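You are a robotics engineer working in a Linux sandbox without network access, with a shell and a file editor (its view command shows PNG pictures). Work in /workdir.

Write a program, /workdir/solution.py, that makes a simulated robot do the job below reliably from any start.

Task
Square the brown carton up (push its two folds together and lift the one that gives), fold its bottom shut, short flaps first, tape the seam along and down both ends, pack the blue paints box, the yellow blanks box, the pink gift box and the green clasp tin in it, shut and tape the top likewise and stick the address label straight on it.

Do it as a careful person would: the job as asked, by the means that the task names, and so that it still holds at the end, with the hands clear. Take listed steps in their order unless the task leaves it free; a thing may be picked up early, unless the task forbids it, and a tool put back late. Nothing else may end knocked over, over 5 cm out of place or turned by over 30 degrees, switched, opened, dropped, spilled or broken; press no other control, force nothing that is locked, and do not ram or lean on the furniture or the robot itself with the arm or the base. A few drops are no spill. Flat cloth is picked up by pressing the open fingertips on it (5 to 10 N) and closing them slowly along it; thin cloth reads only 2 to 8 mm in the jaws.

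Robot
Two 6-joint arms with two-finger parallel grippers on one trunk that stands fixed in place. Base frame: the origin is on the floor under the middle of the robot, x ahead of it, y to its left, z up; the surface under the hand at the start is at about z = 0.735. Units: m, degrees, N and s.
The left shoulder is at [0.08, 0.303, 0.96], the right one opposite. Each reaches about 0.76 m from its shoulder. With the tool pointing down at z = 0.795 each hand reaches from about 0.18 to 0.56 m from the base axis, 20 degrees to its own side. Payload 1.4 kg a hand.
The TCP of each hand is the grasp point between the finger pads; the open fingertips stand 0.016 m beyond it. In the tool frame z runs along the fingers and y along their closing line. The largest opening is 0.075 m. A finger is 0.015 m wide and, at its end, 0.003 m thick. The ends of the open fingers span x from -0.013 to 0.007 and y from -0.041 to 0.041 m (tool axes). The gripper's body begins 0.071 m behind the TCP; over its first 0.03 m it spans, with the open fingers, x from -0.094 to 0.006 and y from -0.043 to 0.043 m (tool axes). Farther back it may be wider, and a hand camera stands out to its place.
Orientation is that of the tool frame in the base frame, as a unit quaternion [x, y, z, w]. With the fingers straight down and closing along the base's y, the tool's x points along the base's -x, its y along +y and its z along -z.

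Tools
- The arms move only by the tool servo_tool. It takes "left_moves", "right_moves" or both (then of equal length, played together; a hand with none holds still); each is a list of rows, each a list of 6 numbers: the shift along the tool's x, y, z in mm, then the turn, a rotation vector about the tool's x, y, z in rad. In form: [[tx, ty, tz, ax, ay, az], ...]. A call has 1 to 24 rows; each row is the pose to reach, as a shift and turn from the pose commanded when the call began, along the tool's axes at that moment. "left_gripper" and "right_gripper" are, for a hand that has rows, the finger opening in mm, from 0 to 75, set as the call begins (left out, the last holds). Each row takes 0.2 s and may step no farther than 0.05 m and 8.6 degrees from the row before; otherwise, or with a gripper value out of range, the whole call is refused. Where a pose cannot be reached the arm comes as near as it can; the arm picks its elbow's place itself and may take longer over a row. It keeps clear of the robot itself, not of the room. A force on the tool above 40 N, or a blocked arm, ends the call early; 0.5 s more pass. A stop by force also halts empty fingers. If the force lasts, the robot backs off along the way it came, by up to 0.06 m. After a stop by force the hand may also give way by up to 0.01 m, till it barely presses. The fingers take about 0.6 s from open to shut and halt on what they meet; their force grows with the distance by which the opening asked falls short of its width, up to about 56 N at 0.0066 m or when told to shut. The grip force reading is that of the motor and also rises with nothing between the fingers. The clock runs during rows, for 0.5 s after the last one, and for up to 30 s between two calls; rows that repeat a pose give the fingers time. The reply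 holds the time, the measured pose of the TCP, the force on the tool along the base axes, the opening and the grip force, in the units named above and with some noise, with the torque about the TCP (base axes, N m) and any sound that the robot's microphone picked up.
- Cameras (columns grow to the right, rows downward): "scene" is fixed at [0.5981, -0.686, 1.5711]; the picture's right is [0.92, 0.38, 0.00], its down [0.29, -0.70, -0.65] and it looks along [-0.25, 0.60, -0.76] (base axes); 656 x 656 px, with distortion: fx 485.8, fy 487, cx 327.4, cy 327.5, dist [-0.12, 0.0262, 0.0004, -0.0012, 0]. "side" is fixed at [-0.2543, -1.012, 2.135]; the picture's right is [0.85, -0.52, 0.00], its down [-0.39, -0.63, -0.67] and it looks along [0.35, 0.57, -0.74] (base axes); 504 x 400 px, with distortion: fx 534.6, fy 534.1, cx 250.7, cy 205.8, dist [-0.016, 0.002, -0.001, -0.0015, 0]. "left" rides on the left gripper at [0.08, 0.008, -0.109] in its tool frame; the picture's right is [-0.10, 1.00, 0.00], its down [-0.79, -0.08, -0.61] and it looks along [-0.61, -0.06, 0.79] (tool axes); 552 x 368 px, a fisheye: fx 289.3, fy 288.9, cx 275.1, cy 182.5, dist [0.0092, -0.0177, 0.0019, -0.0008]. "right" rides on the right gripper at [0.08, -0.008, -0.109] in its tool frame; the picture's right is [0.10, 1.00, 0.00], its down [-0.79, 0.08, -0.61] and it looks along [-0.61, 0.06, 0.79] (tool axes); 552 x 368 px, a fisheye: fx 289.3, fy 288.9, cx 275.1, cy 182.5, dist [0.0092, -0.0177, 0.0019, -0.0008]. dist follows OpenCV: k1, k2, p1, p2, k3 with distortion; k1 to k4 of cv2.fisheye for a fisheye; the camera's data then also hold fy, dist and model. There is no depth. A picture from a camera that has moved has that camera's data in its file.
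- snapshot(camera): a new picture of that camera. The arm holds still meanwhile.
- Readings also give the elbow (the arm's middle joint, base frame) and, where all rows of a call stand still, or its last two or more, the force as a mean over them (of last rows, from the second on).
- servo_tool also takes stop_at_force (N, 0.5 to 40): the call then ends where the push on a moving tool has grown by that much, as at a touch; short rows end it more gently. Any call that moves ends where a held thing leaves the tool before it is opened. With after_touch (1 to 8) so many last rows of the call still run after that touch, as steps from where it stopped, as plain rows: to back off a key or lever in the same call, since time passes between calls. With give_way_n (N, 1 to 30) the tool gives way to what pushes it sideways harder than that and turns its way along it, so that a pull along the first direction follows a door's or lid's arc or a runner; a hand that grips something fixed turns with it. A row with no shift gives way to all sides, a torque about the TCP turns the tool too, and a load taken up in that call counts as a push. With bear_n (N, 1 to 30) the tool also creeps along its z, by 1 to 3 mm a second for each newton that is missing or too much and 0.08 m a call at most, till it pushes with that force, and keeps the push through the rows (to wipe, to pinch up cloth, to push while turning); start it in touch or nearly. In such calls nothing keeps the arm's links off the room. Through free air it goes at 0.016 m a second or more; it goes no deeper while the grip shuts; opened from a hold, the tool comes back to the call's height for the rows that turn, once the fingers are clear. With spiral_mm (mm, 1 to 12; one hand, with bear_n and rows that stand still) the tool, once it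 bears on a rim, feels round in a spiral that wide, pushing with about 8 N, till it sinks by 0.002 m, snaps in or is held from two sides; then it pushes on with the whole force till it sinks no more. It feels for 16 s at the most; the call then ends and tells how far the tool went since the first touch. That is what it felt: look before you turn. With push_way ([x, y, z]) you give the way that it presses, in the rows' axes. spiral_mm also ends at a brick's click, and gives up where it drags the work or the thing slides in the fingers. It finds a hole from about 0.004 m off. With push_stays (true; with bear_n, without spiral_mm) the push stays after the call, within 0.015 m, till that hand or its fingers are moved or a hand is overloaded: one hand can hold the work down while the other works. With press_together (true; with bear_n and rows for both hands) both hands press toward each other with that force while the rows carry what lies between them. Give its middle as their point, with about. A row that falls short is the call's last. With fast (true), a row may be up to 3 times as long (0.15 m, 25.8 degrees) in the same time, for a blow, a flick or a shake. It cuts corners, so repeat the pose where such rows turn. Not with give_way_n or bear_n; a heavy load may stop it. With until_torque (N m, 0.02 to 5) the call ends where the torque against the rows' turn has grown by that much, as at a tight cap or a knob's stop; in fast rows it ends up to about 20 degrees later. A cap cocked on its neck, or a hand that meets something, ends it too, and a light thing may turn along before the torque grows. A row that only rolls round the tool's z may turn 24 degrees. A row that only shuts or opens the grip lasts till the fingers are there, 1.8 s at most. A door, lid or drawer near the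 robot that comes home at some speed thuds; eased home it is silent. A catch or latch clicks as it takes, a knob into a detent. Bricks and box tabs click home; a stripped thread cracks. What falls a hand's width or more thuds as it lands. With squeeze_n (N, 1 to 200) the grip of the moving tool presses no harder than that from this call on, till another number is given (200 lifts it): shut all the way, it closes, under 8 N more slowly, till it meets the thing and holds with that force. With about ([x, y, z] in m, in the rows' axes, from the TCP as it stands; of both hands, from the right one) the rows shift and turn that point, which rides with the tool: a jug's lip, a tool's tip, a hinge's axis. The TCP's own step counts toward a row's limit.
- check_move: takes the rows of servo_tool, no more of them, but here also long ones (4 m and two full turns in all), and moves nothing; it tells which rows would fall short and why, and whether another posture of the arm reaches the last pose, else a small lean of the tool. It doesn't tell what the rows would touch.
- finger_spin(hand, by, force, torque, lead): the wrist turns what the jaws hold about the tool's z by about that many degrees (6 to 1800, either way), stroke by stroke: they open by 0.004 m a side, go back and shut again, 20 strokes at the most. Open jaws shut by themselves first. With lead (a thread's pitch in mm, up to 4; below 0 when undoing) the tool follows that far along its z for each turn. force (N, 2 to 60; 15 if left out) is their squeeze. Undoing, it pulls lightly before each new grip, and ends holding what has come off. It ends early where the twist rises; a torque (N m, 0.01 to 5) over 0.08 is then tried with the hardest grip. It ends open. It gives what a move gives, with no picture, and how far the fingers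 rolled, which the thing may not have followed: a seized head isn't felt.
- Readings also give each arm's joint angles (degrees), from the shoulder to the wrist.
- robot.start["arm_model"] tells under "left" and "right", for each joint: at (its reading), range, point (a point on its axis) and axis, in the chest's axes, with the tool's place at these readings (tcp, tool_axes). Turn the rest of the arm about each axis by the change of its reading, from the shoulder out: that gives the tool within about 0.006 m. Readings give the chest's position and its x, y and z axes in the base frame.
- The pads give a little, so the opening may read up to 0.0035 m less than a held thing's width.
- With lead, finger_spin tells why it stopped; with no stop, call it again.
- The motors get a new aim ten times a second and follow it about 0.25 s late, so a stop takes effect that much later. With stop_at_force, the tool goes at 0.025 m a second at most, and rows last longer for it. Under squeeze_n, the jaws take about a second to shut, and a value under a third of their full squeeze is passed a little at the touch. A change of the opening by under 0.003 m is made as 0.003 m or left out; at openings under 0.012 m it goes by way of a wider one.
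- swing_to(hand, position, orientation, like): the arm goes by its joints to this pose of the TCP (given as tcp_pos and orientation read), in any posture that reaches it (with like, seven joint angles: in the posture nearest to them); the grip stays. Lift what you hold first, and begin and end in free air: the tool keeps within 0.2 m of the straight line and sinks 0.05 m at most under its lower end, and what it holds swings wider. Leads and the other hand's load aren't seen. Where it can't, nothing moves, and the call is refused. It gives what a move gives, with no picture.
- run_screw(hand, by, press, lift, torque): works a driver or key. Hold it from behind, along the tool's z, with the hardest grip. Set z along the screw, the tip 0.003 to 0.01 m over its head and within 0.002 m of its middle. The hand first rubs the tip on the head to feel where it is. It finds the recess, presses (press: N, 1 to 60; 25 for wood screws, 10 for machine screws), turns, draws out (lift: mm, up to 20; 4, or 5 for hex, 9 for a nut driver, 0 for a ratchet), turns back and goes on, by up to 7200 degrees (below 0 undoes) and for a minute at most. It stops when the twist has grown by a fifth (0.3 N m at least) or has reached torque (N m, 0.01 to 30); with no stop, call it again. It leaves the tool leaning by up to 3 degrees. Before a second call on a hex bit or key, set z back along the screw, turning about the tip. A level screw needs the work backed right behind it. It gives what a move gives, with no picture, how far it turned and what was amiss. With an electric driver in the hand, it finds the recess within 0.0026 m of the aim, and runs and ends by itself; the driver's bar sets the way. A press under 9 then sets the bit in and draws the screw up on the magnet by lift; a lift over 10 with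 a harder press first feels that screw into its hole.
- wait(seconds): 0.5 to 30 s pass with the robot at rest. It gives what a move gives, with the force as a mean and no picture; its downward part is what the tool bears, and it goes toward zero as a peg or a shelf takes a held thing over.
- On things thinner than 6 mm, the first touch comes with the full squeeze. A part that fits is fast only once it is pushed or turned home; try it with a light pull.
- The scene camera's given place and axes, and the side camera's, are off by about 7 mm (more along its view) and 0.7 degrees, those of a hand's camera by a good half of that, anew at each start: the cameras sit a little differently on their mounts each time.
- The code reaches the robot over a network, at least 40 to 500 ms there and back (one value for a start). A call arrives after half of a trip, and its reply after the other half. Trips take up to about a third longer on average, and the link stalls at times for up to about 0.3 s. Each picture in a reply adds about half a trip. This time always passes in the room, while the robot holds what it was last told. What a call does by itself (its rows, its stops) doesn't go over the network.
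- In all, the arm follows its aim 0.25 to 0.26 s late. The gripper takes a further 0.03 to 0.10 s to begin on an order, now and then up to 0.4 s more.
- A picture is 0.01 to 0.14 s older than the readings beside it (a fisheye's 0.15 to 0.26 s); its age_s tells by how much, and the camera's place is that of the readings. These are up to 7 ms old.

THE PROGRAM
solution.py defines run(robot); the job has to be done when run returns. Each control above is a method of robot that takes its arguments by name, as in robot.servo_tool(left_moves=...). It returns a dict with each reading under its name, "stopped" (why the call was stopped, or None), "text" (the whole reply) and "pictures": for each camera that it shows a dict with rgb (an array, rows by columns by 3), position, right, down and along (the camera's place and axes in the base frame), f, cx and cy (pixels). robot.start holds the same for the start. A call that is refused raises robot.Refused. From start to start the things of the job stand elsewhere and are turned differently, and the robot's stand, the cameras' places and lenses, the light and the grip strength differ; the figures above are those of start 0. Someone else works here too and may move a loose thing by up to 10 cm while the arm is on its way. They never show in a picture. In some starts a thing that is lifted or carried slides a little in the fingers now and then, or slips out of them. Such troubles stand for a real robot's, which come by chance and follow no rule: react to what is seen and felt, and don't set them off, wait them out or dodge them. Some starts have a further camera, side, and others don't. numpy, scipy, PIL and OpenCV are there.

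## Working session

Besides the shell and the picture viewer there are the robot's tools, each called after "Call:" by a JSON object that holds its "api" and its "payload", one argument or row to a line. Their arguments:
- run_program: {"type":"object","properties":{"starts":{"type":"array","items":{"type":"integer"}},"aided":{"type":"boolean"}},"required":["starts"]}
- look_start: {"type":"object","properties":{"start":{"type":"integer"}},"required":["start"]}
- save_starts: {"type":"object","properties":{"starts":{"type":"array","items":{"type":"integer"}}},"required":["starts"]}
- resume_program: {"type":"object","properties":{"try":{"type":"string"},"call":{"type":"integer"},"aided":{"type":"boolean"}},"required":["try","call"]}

Start 0 reads:
clock: 0.0
left_tcp_pos: [0.3358, 0.356, 0.9476]
left_orientation: [0.009, 1.0, -0.003, 0.001]
left_ft_force: [-0.1, -0.3, -0.3]
left_moment: [-0.01, -0.01, -0.03]
left_grip_width: 0.0749
left_grasp_force: 0.1
left_joint angles: [-10.0, 11.8, 0.0, 98.9, 69.3, 89.7, -11.0]
left_elbow: [0.1328, 0.3132, 1.2181]
right_tcp_pos: [0.2714, 0.0007, 0.9492]
right_orientation: [-0.01, 1.0, 0.0, 0.003]
right_ft_force: [0.1, -1.3, -0.2]
right_moment: [-0.03, 0.0, 0.0]
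right_grip_width: 0.0749
right_grasp_force: 0.1
right_joint angles: [49.8, 27.6, 0.0, 77.2, 75.0, 90.2, 48.7]
right_elbow: [0.1521, -0.191, 1.1939]
chest position: [0.0, -0.0001, 0.96]
chest axes: [[1.0, -0.0004, 0.0], [0.0004, 1.0, 0.0], [0.0, 0.0, 1.0]]
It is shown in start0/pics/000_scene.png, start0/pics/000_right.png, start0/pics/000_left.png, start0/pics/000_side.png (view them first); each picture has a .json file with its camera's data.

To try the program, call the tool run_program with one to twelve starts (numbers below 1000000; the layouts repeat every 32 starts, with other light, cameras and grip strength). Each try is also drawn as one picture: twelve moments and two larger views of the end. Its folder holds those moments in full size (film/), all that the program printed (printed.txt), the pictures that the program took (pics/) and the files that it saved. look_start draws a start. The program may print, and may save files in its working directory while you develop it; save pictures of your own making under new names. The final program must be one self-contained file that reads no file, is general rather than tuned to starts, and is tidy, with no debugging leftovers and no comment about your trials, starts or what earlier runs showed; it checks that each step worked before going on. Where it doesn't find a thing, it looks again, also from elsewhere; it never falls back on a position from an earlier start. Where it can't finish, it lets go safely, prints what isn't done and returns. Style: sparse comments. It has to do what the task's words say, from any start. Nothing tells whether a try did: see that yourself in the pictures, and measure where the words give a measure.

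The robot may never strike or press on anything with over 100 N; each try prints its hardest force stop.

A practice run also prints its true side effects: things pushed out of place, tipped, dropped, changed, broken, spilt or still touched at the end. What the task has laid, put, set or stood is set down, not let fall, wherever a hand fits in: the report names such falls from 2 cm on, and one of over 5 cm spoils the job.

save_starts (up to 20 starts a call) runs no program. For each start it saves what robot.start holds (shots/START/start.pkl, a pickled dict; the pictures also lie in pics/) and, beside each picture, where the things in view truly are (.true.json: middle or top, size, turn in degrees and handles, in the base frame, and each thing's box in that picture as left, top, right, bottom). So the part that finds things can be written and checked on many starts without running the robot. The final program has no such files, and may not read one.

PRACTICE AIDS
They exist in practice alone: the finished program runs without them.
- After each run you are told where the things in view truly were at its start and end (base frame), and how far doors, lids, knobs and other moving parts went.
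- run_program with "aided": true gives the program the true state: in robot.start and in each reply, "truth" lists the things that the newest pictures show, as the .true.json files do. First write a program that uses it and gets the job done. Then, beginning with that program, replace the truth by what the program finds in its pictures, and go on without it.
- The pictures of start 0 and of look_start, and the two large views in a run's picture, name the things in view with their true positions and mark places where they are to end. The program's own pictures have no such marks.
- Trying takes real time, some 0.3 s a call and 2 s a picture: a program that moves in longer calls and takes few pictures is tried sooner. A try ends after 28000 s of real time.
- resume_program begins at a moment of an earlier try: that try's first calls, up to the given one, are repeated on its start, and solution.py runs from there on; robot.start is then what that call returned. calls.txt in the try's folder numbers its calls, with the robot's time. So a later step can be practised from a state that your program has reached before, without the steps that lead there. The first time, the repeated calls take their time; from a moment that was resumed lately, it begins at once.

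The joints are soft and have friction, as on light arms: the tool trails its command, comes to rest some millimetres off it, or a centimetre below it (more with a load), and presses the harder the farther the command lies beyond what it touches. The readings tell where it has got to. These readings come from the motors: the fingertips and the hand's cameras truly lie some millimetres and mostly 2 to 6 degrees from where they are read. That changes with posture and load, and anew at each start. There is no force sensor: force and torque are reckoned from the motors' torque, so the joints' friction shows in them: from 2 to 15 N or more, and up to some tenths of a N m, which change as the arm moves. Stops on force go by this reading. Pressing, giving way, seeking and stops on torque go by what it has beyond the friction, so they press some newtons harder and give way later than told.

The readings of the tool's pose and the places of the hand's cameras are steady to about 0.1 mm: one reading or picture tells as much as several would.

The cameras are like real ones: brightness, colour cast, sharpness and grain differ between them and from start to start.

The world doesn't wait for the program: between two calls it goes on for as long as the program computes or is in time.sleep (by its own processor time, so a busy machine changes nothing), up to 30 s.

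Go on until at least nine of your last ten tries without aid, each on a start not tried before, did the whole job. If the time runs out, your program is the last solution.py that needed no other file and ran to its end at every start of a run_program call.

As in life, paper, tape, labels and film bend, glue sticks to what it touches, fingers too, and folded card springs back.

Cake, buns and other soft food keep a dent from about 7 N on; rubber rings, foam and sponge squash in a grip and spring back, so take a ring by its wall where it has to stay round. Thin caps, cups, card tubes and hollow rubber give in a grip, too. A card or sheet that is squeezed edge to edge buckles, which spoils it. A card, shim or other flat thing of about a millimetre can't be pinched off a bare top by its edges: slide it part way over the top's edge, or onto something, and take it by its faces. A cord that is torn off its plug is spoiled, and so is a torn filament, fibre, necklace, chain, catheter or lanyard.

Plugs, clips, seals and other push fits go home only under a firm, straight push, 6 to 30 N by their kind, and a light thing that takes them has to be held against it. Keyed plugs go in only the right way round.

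```bash
cd /workdir; ls -laR . | head -50; nproc; free -g; python3 -c "import numpy, scipy, cv2, PIL; print(numpy.__version__, scipy.__version__, cv2.__version__, PIL.__version__)"; python3 --version; pip list 2>/dev/null
```

```text
.:
total 16
drwxr-xr-x  4 agent agent 4096 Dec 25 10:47 .
drwxr-xr-x 22 root  root  4096 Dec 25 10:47 ..
drwxr-xr-x  2 agent agent 4096 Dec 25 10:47 pics
drwxr-xr-x  3 agent agent 4096 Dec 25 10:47 start0

./pics:
total 8
drwxr-xr-x 2 agent agent 4096 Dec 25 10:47 .
drwxr-xr-x 4 agent agent 4096 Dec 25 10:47 ..

./start0:
total 12
drwxr-xr-x 3 agent agent 4096 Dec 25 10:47 .
drwxr-xr-x 4 agent agent 4096 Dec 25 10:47 ..
drwxr-xr-x 2 agent agent 4096 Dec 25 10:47 pics

./start0/pics:
total 1448
drwxr-xr-x 2 agent agent   4096 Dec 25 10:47 .
drwxr-xr-x 3 agent agent   4096 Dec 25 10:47 ..
-rw-r--r-- 1 agent agent    274 Jan  1  1970 000_left.json
-rw-r--r-- 1 agent agent 259198 Jan  1  1970 000_left.png
-rw-r--r-- 1 agent agent    276 Jan  1  1970 000_right.json
-rw-r--r-- 1 agent agent 304145 Jan  1  1970 000_right.png
-rw-r--r-- 1 agent agent    273 Jan  1  1970 000_scene.json
-rw-r--r-- 1 agent agent 601976 Jan  1  1970 000_scene.png
-rw-r--r-- 1 agent agent    273 Jan  1  1970 000_side.json
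-rw-r--r-- 1 agent agent 285701 Jan  1  1970 000_side.png
2
               total        used        free      shared  buff/cache   available
Mem:               3           0           3           0           0           3
Swap:              0           0           0
2.3.5 1.16.1 4.12.0 12.3.0
Python 3.13.15
```

View /workdir/start0/pics/000_scene.png

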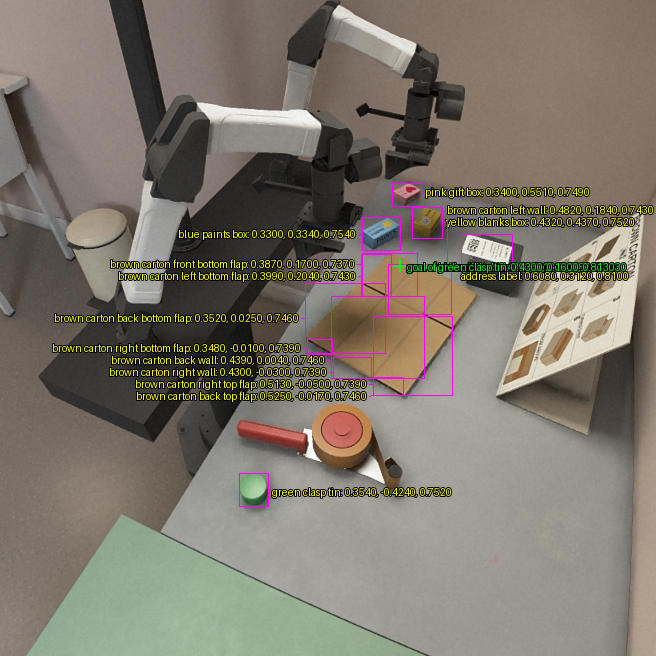

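View /workdir/start0/pics/000_right.png

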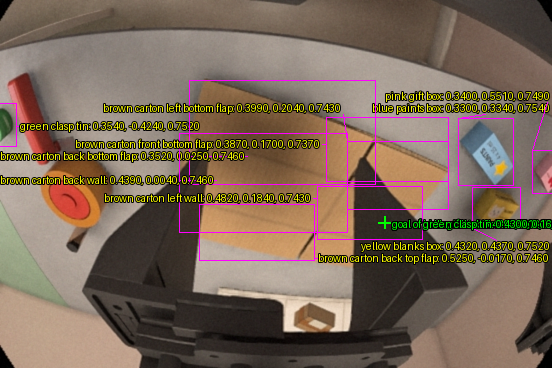

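View /workdir/start0/pics/000_left.png

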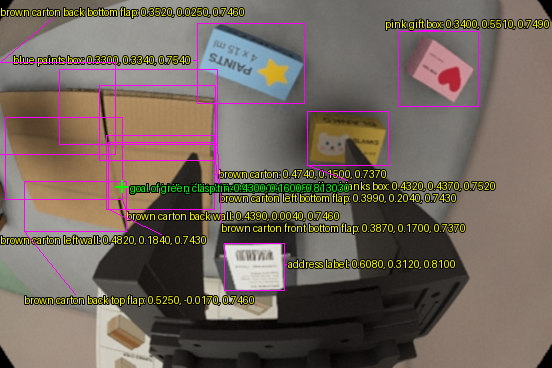

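View /workdir/start0/pics/000_side.png

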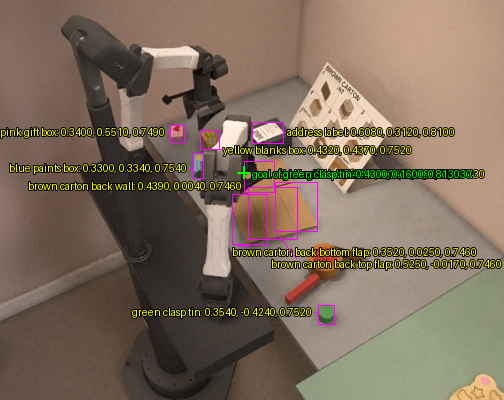

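Call:
{"api": "save_starts", "payload": {
  "starts": [0,1,2,3,4,5,6,7,8,9,10,11,12,13,14,15]
}}

```text
shots/0: start.pkl, pics/000_scene.true.json, pics/000_right.true.json, pics/000_left.true.json, pics/000_side.true.json
shots/1: start.pkl, pics/000_scene.true.json, pics/000_right.true.json, pics/000_left.true.json, pics/000_side.true.json
shots/2: start.pkl, pics/000_scene.true.json, pics/000_right.true.json, pics/000_left.true.json, pics/000_side.true.json
shots/3: start.pkl, pics/000_scene.true.json, pics/000_right.true.json, pics/000_left.true.json, pics/000_side.true.json
shots/4: start.pkl, pics/000_scene.true.json, pics/000_right.true.json, pics/000_left.true.json, pics/000_side.true.json
shots/5: start.pkl, pics/000_scene.true.json, pics/000_right.true.json, pics/000_left.true.json, pics/000_side.true.json
shots/6: start.pkl, pics/000_scene.true.json, pics/000_right.true.json, pics/000_left.true.json, pics/000_side.true.json
shots/7: start.pkl, pics/000_scene.true.json, pics/000_right.true.json, pics/000_left.true.json, pics/000_side.true.json
shots/8: start.pkl, pics/000_scene.true.json, pics/000_right.true.json, pics/000_left.true.json, pics/000_side.true.json
shots/9: start.pkl, pics/000_scene.true.json, pics/000_right.true.json, pics/000_left.true.json, pics/000_side.true.json
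shots/10: start.pkl, pics/000_scene.true.json, pics/000_right.true.json, pics/000_left.true.json, pics/000_side.true.json
shots/11: start.pkl, pics/000_scene.true.json, pics/000_right.true.json, pics/000_left.true.json, pics/000_side.true.json
shots/12: start.pkl, pics/000_scene.true.json, pics/000_right.true.json, pics/000_left.true.json, pics/000_side.true.json
shots/13: start.pkl, pics/000_scene.true.json, pics/000_right.true.json, pics/000_left.true.json, pics/000_side.true.json
shots/14: start.pkl, pics/000_scene.true.json, pics/000_right.true.json, pics/000_left.true.json, pics/000_side.true.json
shots/15: start.pkl, pics/000_scene.true.json, pics/000_right.true.json, pics/000_left.true.json, pics/000_side.true.json
```

Call:
{"api": "save_starts", "payload": {
  "starts": [16,17,18,19,20,21,22,23,24,25,26,27,28,29,30,31]
}}

```text
shots/16: start.pkl, pics/000_scene.true.json, pics/000_right.true.json, pics/000_left.true.json, pics/000_side.true.json
shots/17: start.pkl, pics/000_scene.true.json, pics/000_right.true.json, pics/000_left.true.json, pics/000_side.true.json
shots/18: start.pkl, pics/000_scene.true.json, pics/000_right.true.json, pics/000_left.true.json, pics/000_side.true.json
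shots/19: start.pkl, pics/000_scene.true.json, pics/000_right.true.json, pics/000_left.true.json, pics/000_side.true.json
shots/20: start.pkl, pics/000_scene.true.json, pics/000_right.true.json, pics/000_left.true.json, pics/000_side.true.json
shots/21: start.pkl, pics/000_scene.true.json, pics/000_right.true.json, pics/000_left.true.json, pics/000_side.true.json
shots/22: start.pkl, pics/000_scene.true.json, pics/000_right.true.json, pics/000_left.true.json, pics/000_side.true.json
shots/23: start.pkl, pics/000_scene.true.json, pics/000_right.true.json, pics/000_left.true.json, pics/000_side.true.json
shots/24: start.pkl, pics/000_scene.true.json, pics/000_right.true.json, pics/000_left.true.json, pics/000_side.true.json
shots/25: start.pkl, pics/000_scene.true.json, pics/000_right.true.json, pics/000_left.true.json, pics/000_side.true.json
shots/26: start.pkl, pics/000_scene.true.json, pics/000_right.true.json, pics/000_left.true.json, pics/000_side.true.json
shots/27: start.pkl, pics/000_scene.true.json, pics/000_right.true.json, pics/000_left.true.json, pics/000_side.true.json
shots/28: start.pkl, pics/000_scene.true.json, pics/000_right.true.json, pics/000_left.true.json, pics/000_side.true.json
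shots/29: start.pkl, pics/000_scene.true.json, pics/000_right.true.json, pics/000_left.true.json, pics/000_side.true.json
shots/30: start.pkl, pics/000_scene.true.json, pics/000_right.true.json, pics/000_left.true.json, pics/000_side.true.json
shots/31: start.pkl, pics/000_scene.true.json, pics/000_right.true.json, pics/000_left.true.json, pics/000_side.true.json
```

```bash
cd /workdir; ls shots/0 shots/0/pics; python3 -c "
import json
for c in ['scene','left','right','side']:
    d=json.load(open(f'shots/0/pics/000_{c}.true.json'))
    print(c)
    if isinstance(d,list):
        for t in d: print(t)
    else:
        for k,v in d.items(): print(k,v)
"; python3 -c "
import pickle
d=pickle.load(open('shots/0/start.pkl','rb'))
for k,v in d.items():
    if k=='pictures':
        for c,p in v.items():
            print(c,{a:(b.shape if a=='rgb' else b) for a,b in p.items()})
    else: print(k,':',v)
"
```

```text
shots/0:
pics
start.pkl

shots/0/pics:
000_left.json
000_left.png
000_left.true.json
000_right.json
000_right.png
000_right.true.json
000_scene.json
000_scene.png
000_scene.true.json
000_side.json
000_side.png
000_side.true.json
scene
time_s 0.0
things [{'name': 'brown carton', 'centre': [0.474, 0.15, 0.737], 'size': [0.22, 0.101, 0.004], 'yaw': -104.0, 'tilt': 0, 'foot_top_z': [0.735, 0.738]}, {'name': 'blue paints box', 'centre': [0.33, 0.334, 0.754], 'size': [0.095, 0.045, 0.038], 'yaw': -118.0, 'tilt': 0, 'foot_top_z': [0.735, 0.773], 'box': [362, 217, 400, 250]}, {'name': 'brown carton inside', 'top': [0.43, 0.16, 0.813], 'size': [0.208, 0.138], 'yaw': -104.0}, {'name': 'yellow blanks box', 'centre': [0.432, 0.437, 0.752], 'size': [0.085, 0.05, 0.034], 'yaw': 83.0, 'tilt': 0, 'foot_top_z': [0.735, 0.769], 'box': [412, 207, 442, 238]}, {'name': 'pink gift box',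 'centre': [0.34, 0.551, 0.749], 'size': [0.07, 0.05, 0.028], 'yaw': -115.0, 'tilt': 0, 'foot_top_z': [0.735, 0.763], 'box': [392, 183, 421, 206]}, {'name': 'green clasp tin', 'centre': [0.354, -0.424, 0.752], 'size': [0.047, 0.047, 0.034], 'yaw': -178.0, 'tilt': 0, 'foot_top_z': [0.735, 0.769], 'box': [239, 473, 268, 506]}, {'name': 'address label', 'centre': [0.608, 0.312, 0.81], 'size': [0.076, 0.114, 0.0], 'yaw': -91.0, 'tilt': 0, 'foot_top_z': [0.809, 0.811], 'box': [461, 234, 512, 265]}, {'name': 'brown carton back bottom flap', 'centre': [0.352, 0.025, 0.746], 'handles': [[0.315, -0.003, 0.746]], 'moves': 'turns', 'axis': [-0.23, -0.97, 0.0], 'pivot': [0.389, 0.016, 0.746], 'now': 0.0, 'shut_open': [90.0, 0.0], 'box': [305, 283, 385, 353]}, {'name': 'brown carton right bottom flap', 'centre': [0.348, -0.01, 0.739], 'handles': [[0.324, 0.02, 0.739]], 'moves': 'turns', 'axis': [0.23, 0.97, -0.03], 'pivot': [0.385, -0.019, 0.739], 'now': -0.0, 'shut_open': [90.0, 0.0], 'box': [307, 339, 332, 354]}, {'name': 'brown carton left bottom flap', 'centre': [0.399, 0.204, 0.743], 'handles': [[0.365, 0.187, 0.744]], 'moves': 'turns', 'axis': [-0.23, -0.97, 0.03], 'pivot': [0.436, 0.195, 0.743], 'now': 0.0, 'shut_open': [90.0, 0.0], 'box': [362, 253, 417, 296]}, {'name': 'brown carton back wall', 'centre': [0.439, 0.004, 0.746], 'moves': 'turns', 'axis': [-0.97, 0.23, 0.0], 'pivot': [0.413, -0.103, 0.744], 'now': 178.0, 'shut_open': [90.0, 0.0], 'box': [331, 296, 424, 378]}, {'name': 'brown carton right wall', 'centre': [0.43, -0.03, 0.739], 'moves': 'turns', 'axis': [-0.97, 0.23, 0.0], 'pivot': [0.448, 0.043, 0.738], 'now': 2.0, 'shut_open': [90.0, 0.0], 'box': [333, 357, 371, 378]}, {'name': 'brown carton front bottom flap', 'centre': [0.387, 0.17, 0.737], 'handles': [[0.367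, 0.212, 0.737]], 'moves': 'turns', 'axis': [0.23, 0.97, 0.0], 'pivot': [0.424, 0.161, 0.737], 'now': 0.0, 'shut_open': [90.0, 0.0], 'box': [361, 254, 391, 296]}, {'name': 'brown carton left wall', 'centre': [0.482, 0.184, 0.743], 'moves': 'turns', 'axis': [-0.97, 0.23, 0.0], 'pivot': [0.464, 0.111, 0.744], 'now': 2.0, 'shut_open': [90.0, 0.0], 'box': [388, 264, 451, 314]}, {'name': 'brown carton right top flap', 'centre': [0.513, -0.05, 0.739], 'handles': [[0.542, -0.057, 0.739]], 'moves': 'turns', 'axis': [-0.23, -0.97, 0.03], 'pivot': [0.476, -0.041, 0.739], 'now': -0.0, 'shut_open': [90.0, 0.0], 'box': [373, 377, 403, 395]}, {'name': 'brown carton back top flap', 'centre': [0.525, -0.017, 0.746], 'handles': [[0.554, -0.024, 0.746]], 'moves': 'turns', 'axis': [0.23, 0.97, 0.0], 'pivot': [0.488, -0.008, 0.746], 'now': 0.0, 'shut_open': [90.0, 0.0], 'box': [373, 316, 452, 395]}]
left
time_s 0.0
things [{'name': 'brown carton', 'centre': [0.474, 0.15, 0.737], 'size': [0.22, 0.101, 0.004], 'yaw': -104.0, 'tilt': 0, 'foot_top_z': [0.735, 0.738], 'box': [106, 135, 214, 209]}, {'name': 'blue paints box', 'centre': [0.33, 0.334, 0.754], 'size': [0.095, 0.045, 0.038], 'yaw': -118.0, 'tilt': 0, 'foot_top_z': [0.735, 0.773], 'box': [197, 23, 304, 103]}, {'name': 'brown carton inside', 'top': [0.43, 0.16, 0.813], 'size': [0.208, 0.138], 'yaw': -104.0}, {'name': 'yellow blanks box', 'centre': [0.432, 0.437, 0.752], 'size': [0.085, 0.05, 0.034], 'yaw': 83.0, 'tilt': 0, 'foot_top_z': [0.735, 0.769], 'box': [307, 111, 388, 165]}, {'name': 'pink gift box', 'centre': [0.34, 0.551, 0.749], 'size': [0.07, 0.05, 0.028], 'yaw': -115.0, 'tilt': 0, 'foot_top_z': [0.735, 0.763], 'box': [398, 31, 478, 106]}, {'name': 'green clasp tin', 'centre': [0.354, -0.424, 0.752], 'size': [0.047, 0.047, 0.034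], 'yaw': -178.0, 'tilt': 0, 'foot_top_z': [0.735, 0.769]}, {'name': 'address label', 'centre': [0.608, 0.312, 0.81], 'size': [0.076, 0.114, 0.0], 'yaw': -91.0, 'tilt': 0, 'foot_top_z': [0.809, 0.811], 'box': [224, 243, 284, 290]}, {'name': 'brown carton back bottom flap', 'centre': [0.352, 0.025, 0.746], 'handles': [[0.315, -0.003, 0.746]], 'moves': 'turns', 'axis': [-0.23, -0.97, 0.0], 'pivot': [0.389, 0.016, 0.746], 'now': 0.0, 'shut_open': [90.0, 0.0], 'box': [-10, 62, 115, 154]}, {'name': 'brown carton right bottom flap', 'centre': [0.348, -0.01, 0.739], 'handles': [[0.324, 0.02, 0.739]], 'moves': 'turns', 'axis': [0.23, 0.97, -0.03], 'pivot': [0.385, -0.019, 0.739], 'now': -0.0, 'shut_open': [90.0, 0.0]}, {'name': 'brown carton left bottom flap', 'centre': [0.399, 0.204, 0.743], 'handles': [[0.365, 0.187, 0.744]], 'moves': 'turns', 'axis': [-0.23, -0.97, 0.03], 'pivot': [0.436, 0.195, 0.743], 'now': 0.0, 'shut_open': [90.0, 0.0], 'box': [99, 85, 215, 160]}, {'name': 'brown carton back wall', 'centre': [0.439, 0.004, 0.746], 'moves': 'turns', 'axis': [-0.97, 0.23, 0.0], 'pivot': [0.413, -0.103, 0.744], 'now': 178.0, 'shut_open': [90.0, 0.0], 'box': [5, 117, 122, 199]}, {'name': 'brown carton right wall', 'centre': [0.43, -0.03, 0.739], 'moves': 'turns', 'axis': [-0.97, 0.23, 0.0], 'pivot': [0.448, 0.043, 0.738], 'now': 2.0, 'shut_open': [90.0, 0.0]}, {'name': 'brown carton front bottom flap', 'centre': [0.387, 0.17, 0.737], 'handles': [[0.367, 0.212, 0.737]], 'moves': 'turns', 'axis': [0.23, 0.97, 0.0], 'pivot': [0.424, 0.161, 0.737], 'now': 0.0, 'shut_open': [90.0, 0.0], 'box': [59, 69, 217, 144]}, {'name': 'brown carton left wall', 'centre': [0.482, 0.184, 0.743], 'moves': 'turns', 'axis': [-0.97, 0.23, 0.0], 'pivot': [0.464, 0.111, 0.744], 'now': 2.0, 'shut_open':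 [90.0, 0.0], 'box': [108, 142, 214, 209]}, {'name': 'brown carton right top flap', 'centre': [0.513, -0.05, 0.739], 'handles': [[0.542, -0.057, 0.739]], 'moves': 'turns', 'axis': [-0.23, -0.97, 0.03], 'pivot': [0.476, -0.041, 0.739], 'now': -0.0, 'shut_open': [90.0, 0.0]}, {'name': 'brown carton back top flap', 'centre': [0.525, -0.017, 0.746], 'handles': [[0.554, -0.024, 0.746]], 'moves': 'turns', 'axis': [0.23, 0.97, 0.0], 'pivot': [0.488, -0.008, 0.746], 'now': 0.0, 'shut_open': [90.0, 0.0], 'box': [24, 181, 126, 231]}]
right
time_s 0.0
things [{'name': 'brown carton', 'centre': [0.474, 0.15, 0.737], 'size': [0.22, 0.101, 0.004], 'yaw': -104.0, 'tilt': 0, 'foot_top_z': [0.735, 0.738]}, {'name': 'blue paints box', 'centre': [0.33, 0.334, 0.754], 'size': [0.095, 0.045, 0.038], 'yaw': -118.0, 'tilt': 0, 'foot_top_z': [0.735, 0.773], 'box': [458, 118, 513, 185]}, {'name': 'brown carton inside', 'top': [0.43, 0.16, 0.813], 'size': [0.208, 0.138], 'yaw': -104.0}, {'name': 'yellow blanks box', 'centre': [0.432, 0.437, 0.752], 'size': [0.085, 0.05, 0.034], 'yaw': 83.0, 'tilt': 0, 'foot_top_z': [0.735, 0.769], 'box': [472, 187, 520, 228]}, {'name': 'pink gift box', 'centre': [0.34, 0.551, 0.749], 'size': [0.07, 0.05, 0.028], 'yaw': -115.0, 'tilt': 0, 'foot_top_z': [0.735, 0.763], 'box': [532, 150, 562, 193]}, {'name': 'green clasp tin', 'centre': [0.354, -0.424, 0.752], 'size': [0.047, 0.047, 0.034], 'yaw': -178.0, 'tilt': 0, 'foot_top_z': [0.735, 0.769], 'box': [-18, 103, 16, 146]}, {'name': 'address label', 'centre': [0.608, 0.312, 0.81], 'size': [0.076, 0.114, 0.0], 'yaw': -91.0, 'tilt': 0, 'foot_top_z': [0.809, 0.811]}, {'name': 'brown carton back bottom flap', 'centre': [0.352, 0.025, 0.746], 'handles': [[0.315, -0.003, 0.746]], 'moves': 'turns', 'axis': [-0.23, -0.97, 0.0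], 'pivot': [0.389, 0.016, 0.746], 'now': 0.0, 'shut_open': [90.0, 0.0], 'box': [189, 80, 375, 184]}, {'name': 'brown carton right bottom flap', 'centre': [0.348, -0.01, 0.739], 'handles': [[0.324, 0.02, 0.739]], 'moves': 'turns', 'axis': [0.23, 0.97, -0.03], 'pivot': [0.385, -0.019, 0.739], 'now': -0.0, 'shut_open': [90.0, 0.0]}, {'name': 'brown carton left bottom flap', 'centre': [0.399, 0.204, 0.743], 'handles': [[0.365, 0.187, 0.744]], 'moves': 'turns', 'axis': [-0.23, -0.97, 0.03], 'pivot': [0.436, 0.195, 0.743], 'now': 0.0, 'shut_open': [90.0, 0.0], 'box': [347, 141, 448, 209]}, {'name': 'brown carton back wall', 'centre': [0.439, 0.004, 0.746], 'moves': 'turns', 'axis': [-0.97, 0.23, 0.0], 'pivot': [0.413, -0.103, 0.744], 'now': 178.0, 'shut_open': [90.0, 0.0], 'box': [179, 133, 347, 232]}, {'name': 'brown carton right wall', 'centre': [0.43, -0.03, 0.739], 'moves': 'turns', 'axis': [-0.97, 0.23, 0.0], 'pivot': [0.448, 0.043, 0.738], 'now': 2.0, 'shut_open': [90.0, 0.0]}, {'name': 'brown carton front bottom flap', 'centre': [0.387, 0.17, 0.737], 'handles': [[0.367, 0.212, 0.737]], 'moves': 'turns', 'axis': [0.23, 0.97, 0.0], 'pivot': [0.424, 0.161, 0.737], 'now': 0.0, 'shut_open': [90.0, 0.0], 'box': [326, 117, 448, 181]}, {'name': 'brown carton left wall', 'centre': [0.482, 0.184, 0.743], 'moves': 'turns', 'axis': [-0.97, 0.23, 0.0], 'pivot': [0.464, 0.111, 0.744], 'now': 2.0, 'shut_open': [90.0, 0.0], 'box': [317, 186, 422, 239]}, {'name': 'brown carton right top flap', 'centre': [0.513, -0.05, 0.739], 'handles': [[0.542, -0.057, 0.739]], 'moves': 'turns', 'axis': [-0.23, -0.97, 0.03], 'pivot': [0.476, -0.041, 0.739], 'now': -0.0, 'shut_open': [90.0, 0.0]}, {'name': 'brown carton back top flap', 'centre': [0.525, -0.017, 0.746], 'handles': [[0.554, -0.024, 0.746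]], 'moves': 'turns', 'axis': [0.23, 0.97, 0.0], 'pivot': [0.488, -0.008, 0.746], 'now': 0.0, 'shut_open': [90.0, 0.0], 'box': [199, 204, 314, 260]}]
side
time_s 0.0
things [{'name': 'brown carton', 'centre': [0.474, 0.15, 0.737], 'size': [0.22, 0.101, 0.004], 'yaw': -104.0, 'tilt': 0, 'foot_top_z': [0.735, 0.738]}, {'name': 'blue paints box', 'centre': [0.33, 0.334, 0.754], 'size': [0.095, 0.045, 0.038], 'yaw': -118.0, 'tilt': 0, 'foot_top_z': [0.735, 0.773], 'box': [193, 153, 203, 178]}, {'name': 'brown carton inside', 'top': [0.43, 0.16, 0.813], 'size': [0.208, 0.138], 'yaw': -104.0}, {'name': 'yellow blanks box', 'centre': [0.432, 0.437, 0.752], 'size': [0.085, 0.05, 0.034], 'yaw': 83.0, 'tilt': 0, 'foot_top_z': [0.735, 0.769], 'box': [200, 130, 219, 149]}, {'name': 'pink gift box', 'centre': [0.34, 0.551, 0.749], 'size': [0.07, 0.05, 0.028], 'yaw': -115.0, 'tilt': 0, 'foot_top_z': [0.735, 0.763], 'box': [170, 125, 184, 142]}, {'name': 'green clasp tin', 'centre': [0.354, -0.424, 0.752], 'size': [0.047, 0.047, 0.034], 'yaw': -178.0, 'tilt': 0, 'foot_top_z': [0.735, 0.769], 'box': [318, 305, 334, 324]}, {'name': 'address label', 'centre': [0.608, 0.312, 0.81], 'size': [0.076, 0.114, 0.0], 'yaw': -91.0, 'tilt': 0, 'foot_top_z': [0.809, 0.811], 'box': [252, 122, 283, 143]}, {'name': 'brown carton back bottom flap', 'centre': [0.352, 0.025, 0.746], 'handles': [[0.315, -0.003, 0.746]], 'moves': 'turns', 'axis': [-0.23, -0.97, 0.0], 'pivot': [0.389, 0.016, 0.746], 'now': 0.0, 'shut_open': [90.0, 0.0], 'box': [232, 194, 267, 244]}, {'name': 'brown carton right bottom flap', 'centre': [0.348, -0.01, 0.739], 'handles': [[0.324, 0.02, 0.739]], 'moves': 'turns', 'axis': [0.23, 0.97, -0.03], 'pivot': [0.385, -0.019, 0.739], 'now': -0.0, 'shut_open': [90.0, 0.0]}, {'name': 'brown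 carton left bottom flap', 'centre': [0.399, 0.204, 0.743], 'handles': [[0.365, 0.187, 0.744]], 'moves': 'turns', 'axis': [-0.23, -0.97, 0.03], 'pivot': [0.436, 0.195, 0.743], 'now': 0.0, 'shut_open': [90.0, 0.0]}, {'name': 'brown carton back wall', 'centre': [0.439, 0.004, 0.746], 'moves': 'turns', 'axis': [-0.97, 0.23, 0.0], 'pivot': [0.413, -0.103, 0.744], 'now': 178.0, 'shut_open': [90.0, 0.0], 'box': [248, 187, 297, 239]}, {'name': 'brown carton right wall', 'centre': [0.43, -0.03, 0.739], 'moves': 'turns', 'axis': [-0.97, 0.23, 0.0], 'pivot': [0.448, 0.043, 0.738], 'now': 2.0, 'shut_open': [90.0, 0.0]}, {'name': 'brown carton front bottom flap', 'centre': [0.387, 0.17, 0.737], 'handles': [[0.367, 0.212, 0.737]], 'moves': 'turns', 'axis': [0.23, 0.97, 0.0], 'pivot': [0.424, 0.161, 0.737], 'now': 0.0, 'shut_open': [90.0, 0.0]}, {'name': 'brown carton left wall', 'centre': [0.482, 0.184, 0.743], 'moves': 'turns', 'axis': [-0.97, 0.23, 0.0], 'pivot': [0.464, 0.111, 0.744], 'now': 2.0, 'shut_open': [90.0, 0.0], 'box': [244, 161, 274, 192]}, {'name': 'brown carton right top flap', 'centre': [0.513, -0.05, 0.739], 'handles': [[0.542, -0.057, 0.739]], 'moves': 'turns', 'axis': [-0.23, -0.97, 0.03], 'pivot': [0.476, -0.041, 0.739], 'now': -0.0, 'shut_open': [90.0, 0.0]}, {'name': 'brown carton back top flap', 'centre': [0.525, -0.017, 0.746], 'handles': [[0.554, -0.024, 0.746]], 'moves': 'turns', 'axis': [0.23, 0.97, 0.0], 'pivot': [0.488, -0.008, 0.746], 'now': 0.0, 'shut_open': [90.0, 0.0], 'box': [275, 182, 317, 231]}]
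stopped : None
text : clock: 0.0
left_tcp_pos: [0.3358, 0.356, 0.9476]
left_orientation: [0.009, 1.0, -0.003, 0.001]
left_ft_force: [-0.1, -0.3, -0.3]
left_moment: [-0.01, -0.01, -0.03]
left_grip_width: 0.0749
left_grasp_force: 0.1
left_joint angles: [-10.0, 11.8, 0.0, 98.9, 69.3, 89.7, -11.0]
left_elbow: [0.1328, 0.3132, 1.2181]
right_tcp_pos: [0.2714, 0.0007, 0.9492]
right_orientation: [-0.01, 1.0, 0.0, 0.003]
right_ft_force: [0.1, -1.3, -0.2]
right_moment: [-0.03, 0.0, 0.0]
right_grip_width: 0.0749
right_grasp_force: 0.1
right_joint angles: [49.8, 27.6, 0.0, 77.2, 75.0, 90.2, 48.7]
right_elbow: [0.1521, -0.191, 1.1939]
chest position: [0.0, -0.0001, 0.96]
chest axes: [[1.0, -0.0004, 0.0], [0.0004, 1.0, 0.0], [0.0, 0.0, 1.0]]
clock : 0.0
left_tcp_pos : [0.3358, 0.356, 0.9476]
left_orientation : [0.009, 1.0, -0.003, 0.001]
left_ft_force : [-0.1, -0.3, -0.3]
left_moment : [-0.01, -0.01, -0.03]
left_grip_width : 0.0749
left_grasp_force : 0.1
left_joint angles : [-10.0, 11.8, 0.0, 98.9, 69.3, 89.7, -11.0]
left_elbow : [0.1328, 0.3132, 1.2181]
right_tcp_pos : [0.2714, 0.0007, 0.9492]
right_orientation : [-0.01, 1.0, 0.0, 0.003]
right_ft_force : [0.1, -1.3, -0.2]
right_moment : [-0.03, 0.0, 0.0]
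right_grip_width : 0.0749
right_grasp_force : 0.1
right_joint angles : [49.8, 27.6, 0.0, 77.2, 75.0, 90.2, 48.7]
right_elbow : [0.1521, -0.191, 1.1939]
chest position : [0.0, -0.0001, 0.96]
chest axes : [[1.0, -0.0004, 0.0], [0.0004, 1.0, 0.0], [0.0, 0.0, 1.0]]
scene {'position': array([ 0.5981, -0.686 ,  1.5711]), 'right': array([0.924 , 0.3823, 0.    ]), 'down': array([ 0.2893, -0.6994, -0.6535]), 'along': array([-0.2498,  0.6039, -0.7569]), 'f': 485.8, 'cx': 327.4, 'cy': 327.5, 'fy': 487.0, 'dist': array([-0.12  ,  0.0262,  0.0004, -0.0012,  0.    ]), 'model': 'radial', 'age_s': 0.117, 'rgb': (656, 656, 3)}
right {'position': array([ 0.1909, -0.0085,  1.0574]), 'right': array([-0.1155,  0.9933, -0.002 ]), 'down': array([0.7825, 0.0922, 0.6157]), 'along': array([ 0.6118,  0.0695, -0.7879]), 'f': 289.3, 'cx': 275.1, 'cy': 182.5, 'fy': 288.9, 'dist': array([ 0.0092, -0.0177,  0.0019, -0.0008]), 'model': 'fisheye', 'age_s': 0.176, 'rgb': (368, 552, 3)}
left {'position': array([0.256 , 0.3662, 1.0571]), 'right': array([ 0.1152,  0.9934, -0.0065]), 'down': array([ 0.7853, -0.0871,  0.6131]), 'along': array([ 0.6084, -0.0757, -0.79  ]), 'f': 289.3, 'cx': 275.1, 'cy': 182.5, 'fy': 288.9, 'dist': array([ 0.0092, -0.0177,  0.0019, -0.0008]), 'model': 'fisheye', 'age_s': 0.212, 'rgb': (368, 552, 3)}
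side {'position': array([-0.2543, -1.012 ,  2.135 ]), 'right': array([ 0.8538, -0.5206,  0.    ]), 'down': array([-0.3859, -0.633 , -0.6711]), 'along': array([ 0.3493,  0.573 , -0.7414]), 'f': 534.6, 'cx': 250.7, 'cy': 205.8, 'fy': 534.1, 'dist': array([-0.016 ,  0.002 , -0.001 , -0.0015,  0.    ]), 'model': 'radial', 'age_s': 0.113, 'rgb': (400, 504, 3)}
arm_model : {'left': {'at': [-10.04, 11.81, 0.0, 98.89, 69.31, 89.68, -10.97], 'range': [[-148.0, 173.0], [-88.0, 118.0], [0.0, 0.0], [2.0, 175.0], [-88.0, 88.0], [2.0, 178.0], [-118.0, 118.0]], 'point': [[0.06, 0.3, -0.0409], [0.0797, 0.3035, 0.0], [0.0797, 0.3035, 0.0], [0.1329, 0.3129, 0.2584], [0.3794, 0.3565, 0.228], [0.4183, 0.3634, 0.154], [0.3795, 0.3563, 0.1187]], 'axis': [[0.0, 0.0, -1.0], [-0.1743, 0.9847, 0.0], [0.0, 0.0, 0.0], [-0.1743, 0.9847, 0.0], [-0.1743, 0.9847, 0.0], [0.9847, 0.1743, -0.0001], [-0.0009, 0.0055, 1.0]], 'slides': [False, False, False, False, False, False, False], 'tcp': [0.3356, 0.3563, -0.0124], 'tool_axes': [[-0.9999, 0.0163, -0.001], [0.0163, 0.9999, -0.0055], [0.0009, -0.0055, -1.0]]}, 'right': {'at': [49.83, 27.6, 0.0, 77.17, 75.03, 90.24, 48.73], 'range': [[-148.0, 173.0], [-88.0, 118.0], [0.0, 0.0], [2.0, 175.0], [-88.0, 88.0], [2.0, 178.0], [-118.0, 118.0]], 'point': [[0.06, -0.3, -0.0409], [0.0729, -0.2847, 0.0], [0.0729, -0.2847, 0.0], [0.1518, -0.1912, 0.234], [0.3145, 0.0015, 0.2295], [0.3401, 0.0319, 0.1556], [0.3148, 0.0017, 0.1202]], 'axis': [[0.0, 0.0, 1.0], [-0.7642, 0.645, 0.0], [0.0, 0.0, 0.0], [-0.7642, 0.645, 0.0], [-0.7642, 0.645, 0.0], [-0.645, -0.7642, -0.0034], [0.0054, 0.0, -1.0]], 'slides': [False, False, False, False, False, False, False], 'tcp': [0.2715, 0.0008, -0.011], 'tool_axes': [[-0.9998, -0.0193, -0.0054], [-0.0193, 0.9998, -0.0002], [0.0054, 0.0, -1.0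]]}}
```

```bash
cd /workdir; mkdir -p tools v; cat > tools/mont.py <<'E'
import sys, cv2, numpy as np
def montage(files, out, cols=4, scale=1.0, crop=None, labels=None):
    ims=[]
    for i,f in enumerate(files):
        im=cv2.imread(f) if isinstance(f,str) else f
        if im is None: continue
        if crop: im=im[crop[1]:crop[3],crop[0]:crop[2]]
        im=cv2.resize(im,None,fx=scale,fy=scale,interpolation=cv2.INTER_CUBIC if scale>1 else cv2.INTER_AREA)
        lab = labels[i] if labels else (f[-28:] if isinstance(f,str) else str(i))
        cv2.putText(im,lab,(3,12),cv2.FONT_HERSHEY_SIMPLEX,0.4,(0,255,255),1)
        ims.append(im)
    h=max(i.shape[0] for i in ims); w=max(i.shape[1] for i in ims)
    rows=(len(ims)+cols-1)//cols
    M=np.zeros((rows*h,cols*w,3),np.uint8)
    for k,im in enumerate(ims):
        r,c=divmod(k,cols); M[r*h:r*h+im.shape[0],c*w:c*w+im.shape[1]]=im
    cv2.imwrite(out,M)
if __name__=='__main__':
    import argparse
    a=argparse.ArgumentParser(); a.add_argument('out'); a.add_argument('files',nargs='+'); a.add_argument('-c',type=int,default=4); a.add_argument('-s',type=float,default=1.0); a.add_argument('-r',type=int,nargs=4,default=None)
    x=a.parse_args(); montage(x.files,x.out,x.c,x.s,x.r)
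E
python3 tools/mont.py v/a.png $(for i in 0 1 2 3 4 5 6 7 8 9 10 11; do echo shots/$i/pics/000_scene.png; done) -c 4 -s 0.75
python3 tools/mont.py v/b.png shots/0/pics/000_scene.png -c 1 -s 3 -r 220 160 656 520
```

```text
(no output)
```

View /workdir/v/a.png

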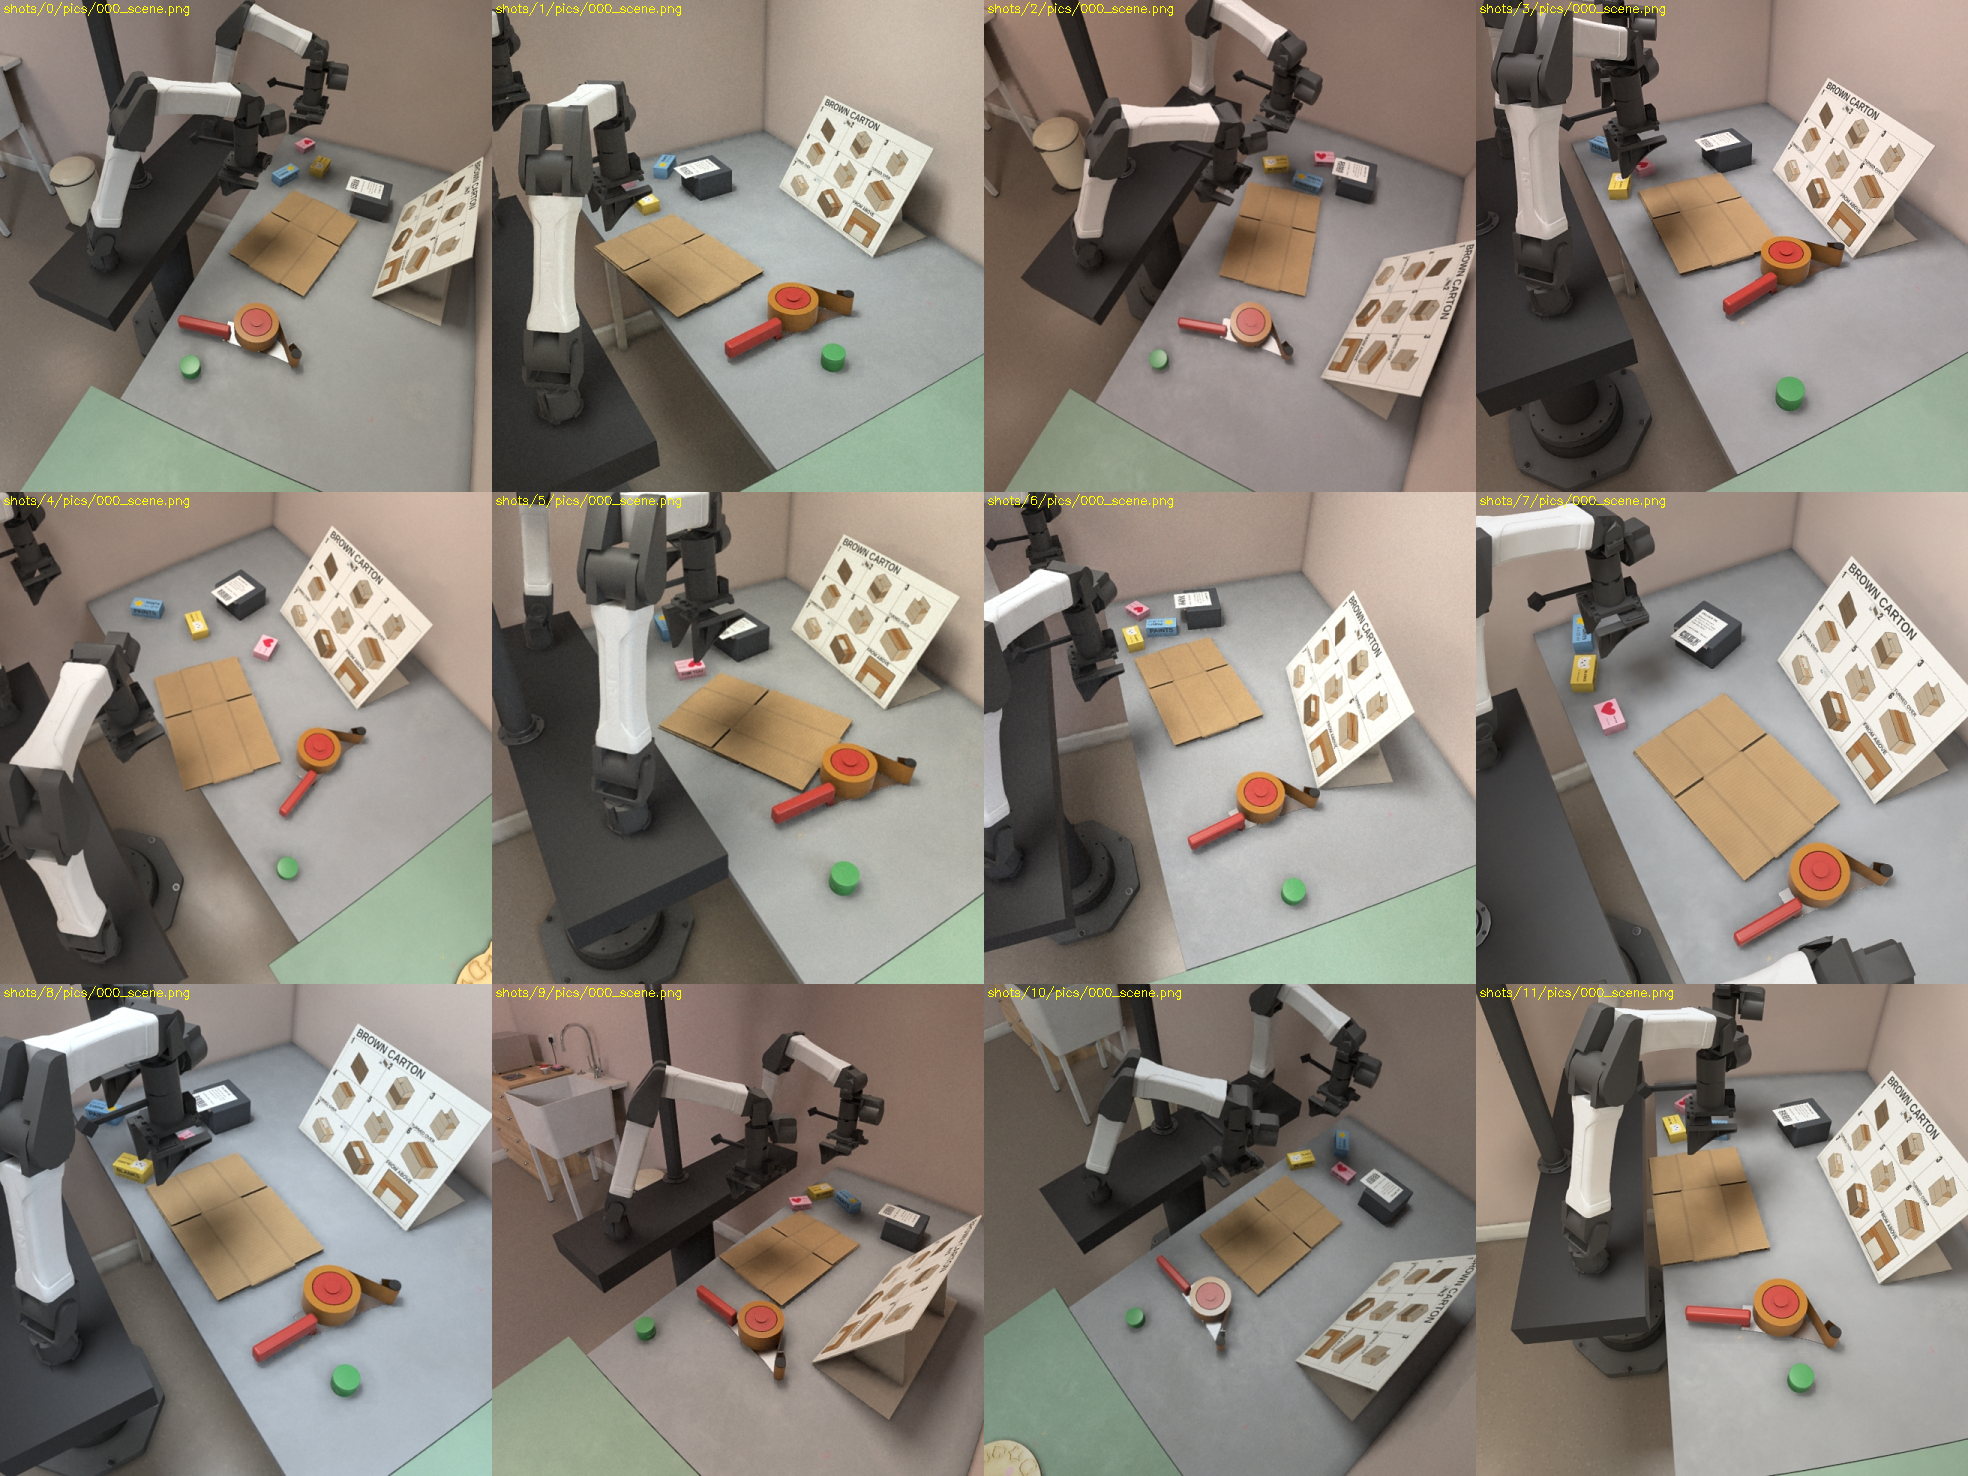

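View /workdir/v/b.png

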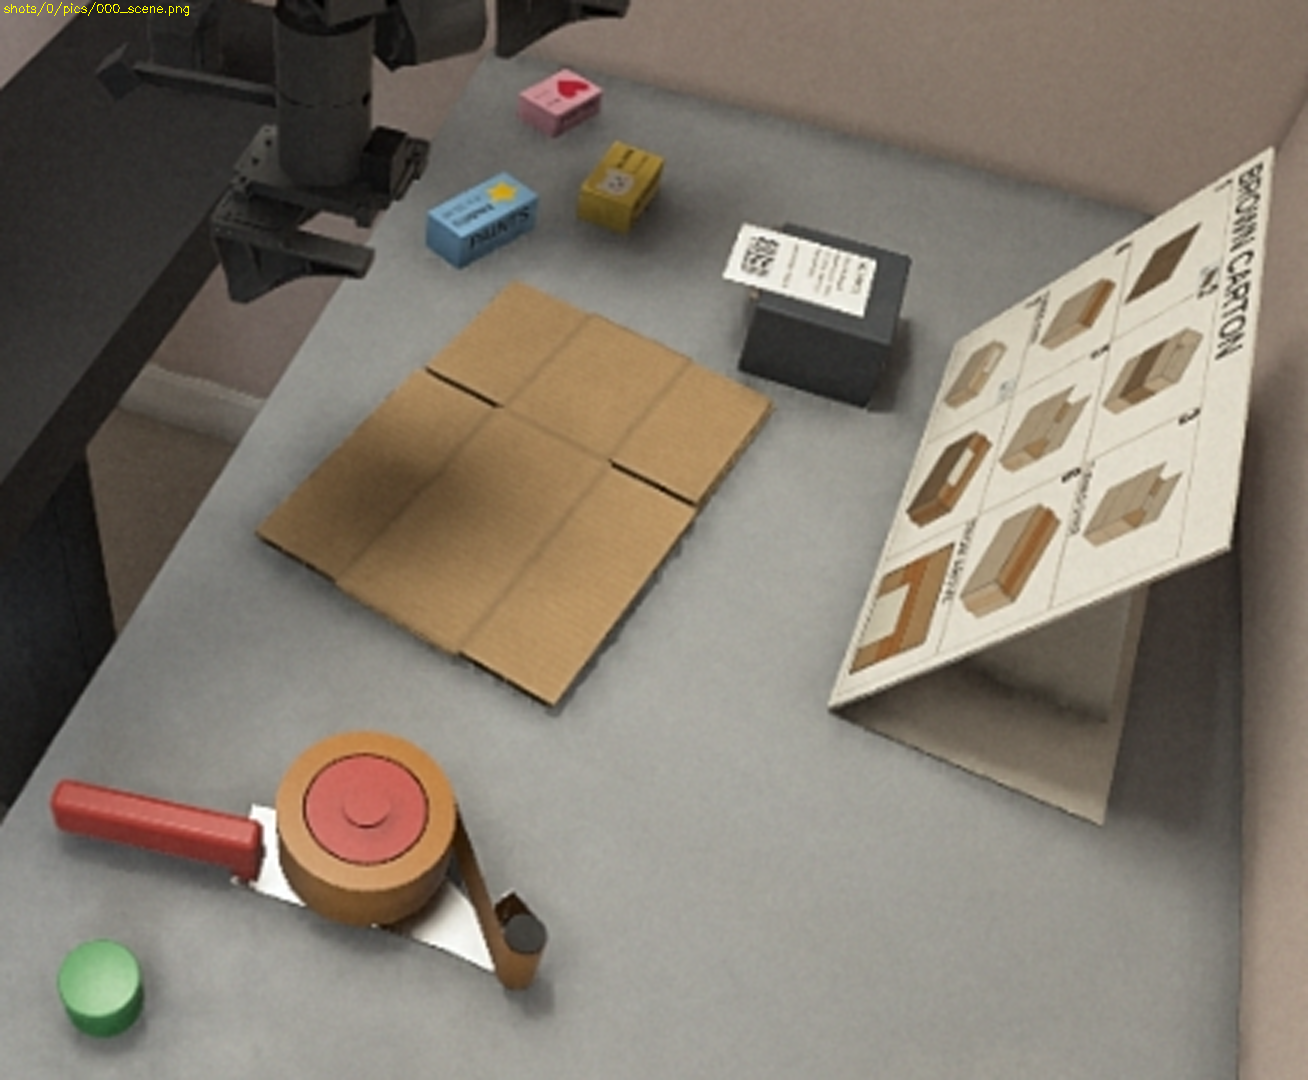

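```bash
cd /workdir; python3 tools/mont.py v/b.png shots/7/pics/000_scene.png -c 1 -s 3.5 -r 390 70 656 430
cat > tools/tru.py <<'E'
import json,glob
def truth(s):
    out={}
    for f in glob.glob(f'shots/{s}/pics/000_*.true.json'):
        for t in json.load(open(f))['things']:
            out.setdefault(t['name'],t)
    return out
E
python3 -c "
import sys; sys.path.insert(0,'tools')
from tru import truth
import pickle
for s in range(32):
    t=truth(s); d=pickle.load(open(f'shots/{s}/start.pkl','rb'))
    f=lambda n:(t[n]['centre'],t[n]['yaw']) if n in t else None
    print(s,'C',f('brown carton'),t['brown carton']['size'],'L',f('address label'),'tin',f('green clasp tin')[0][:2], 'side' in d['pictures'], [k for k in t if 'carton' not in k and k not in ('blue paints box','yellow blanks box','pink gift box','green clasp tin','address label')])
for s in range(32):
    t=truth(s); d=pickle.load(open(f'shots/{s}/start.pkl','rb'))
    f=lambda n:(t[n]['centre'][:2],t[n]['yaw'],t[n]['size']) if n in t else None
    print(s,f('blue paints box'),f('yellow blanks box'),f('pink gift box'),d['pictures']['scene']['position'].round(2))
"
```

```text
0 C ([0.474, 0.15, 0.737], -104.0) [0.22, 0.101, 0.004] L ([0.608, 0.312, 0.81], -91.0) tin [0.354, -0.424] True []Traceback (most recent call last):
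  File "<string>", line 8, in <module>
    print(s,'C',f('brown carton'),t['brown carton']['size'],'L',f('address label'),'tin',f('green clasp tin')[0][:2], 'side' in d['pictures'], [k for k in t if 'carton' not in k and k not in ('blue paints box','yellow blanks box','pink gift box','green clasp tin','address label')])
                                  ~^^^^^^^^^^^^^^^^
KeyError: 'brown carton'
```

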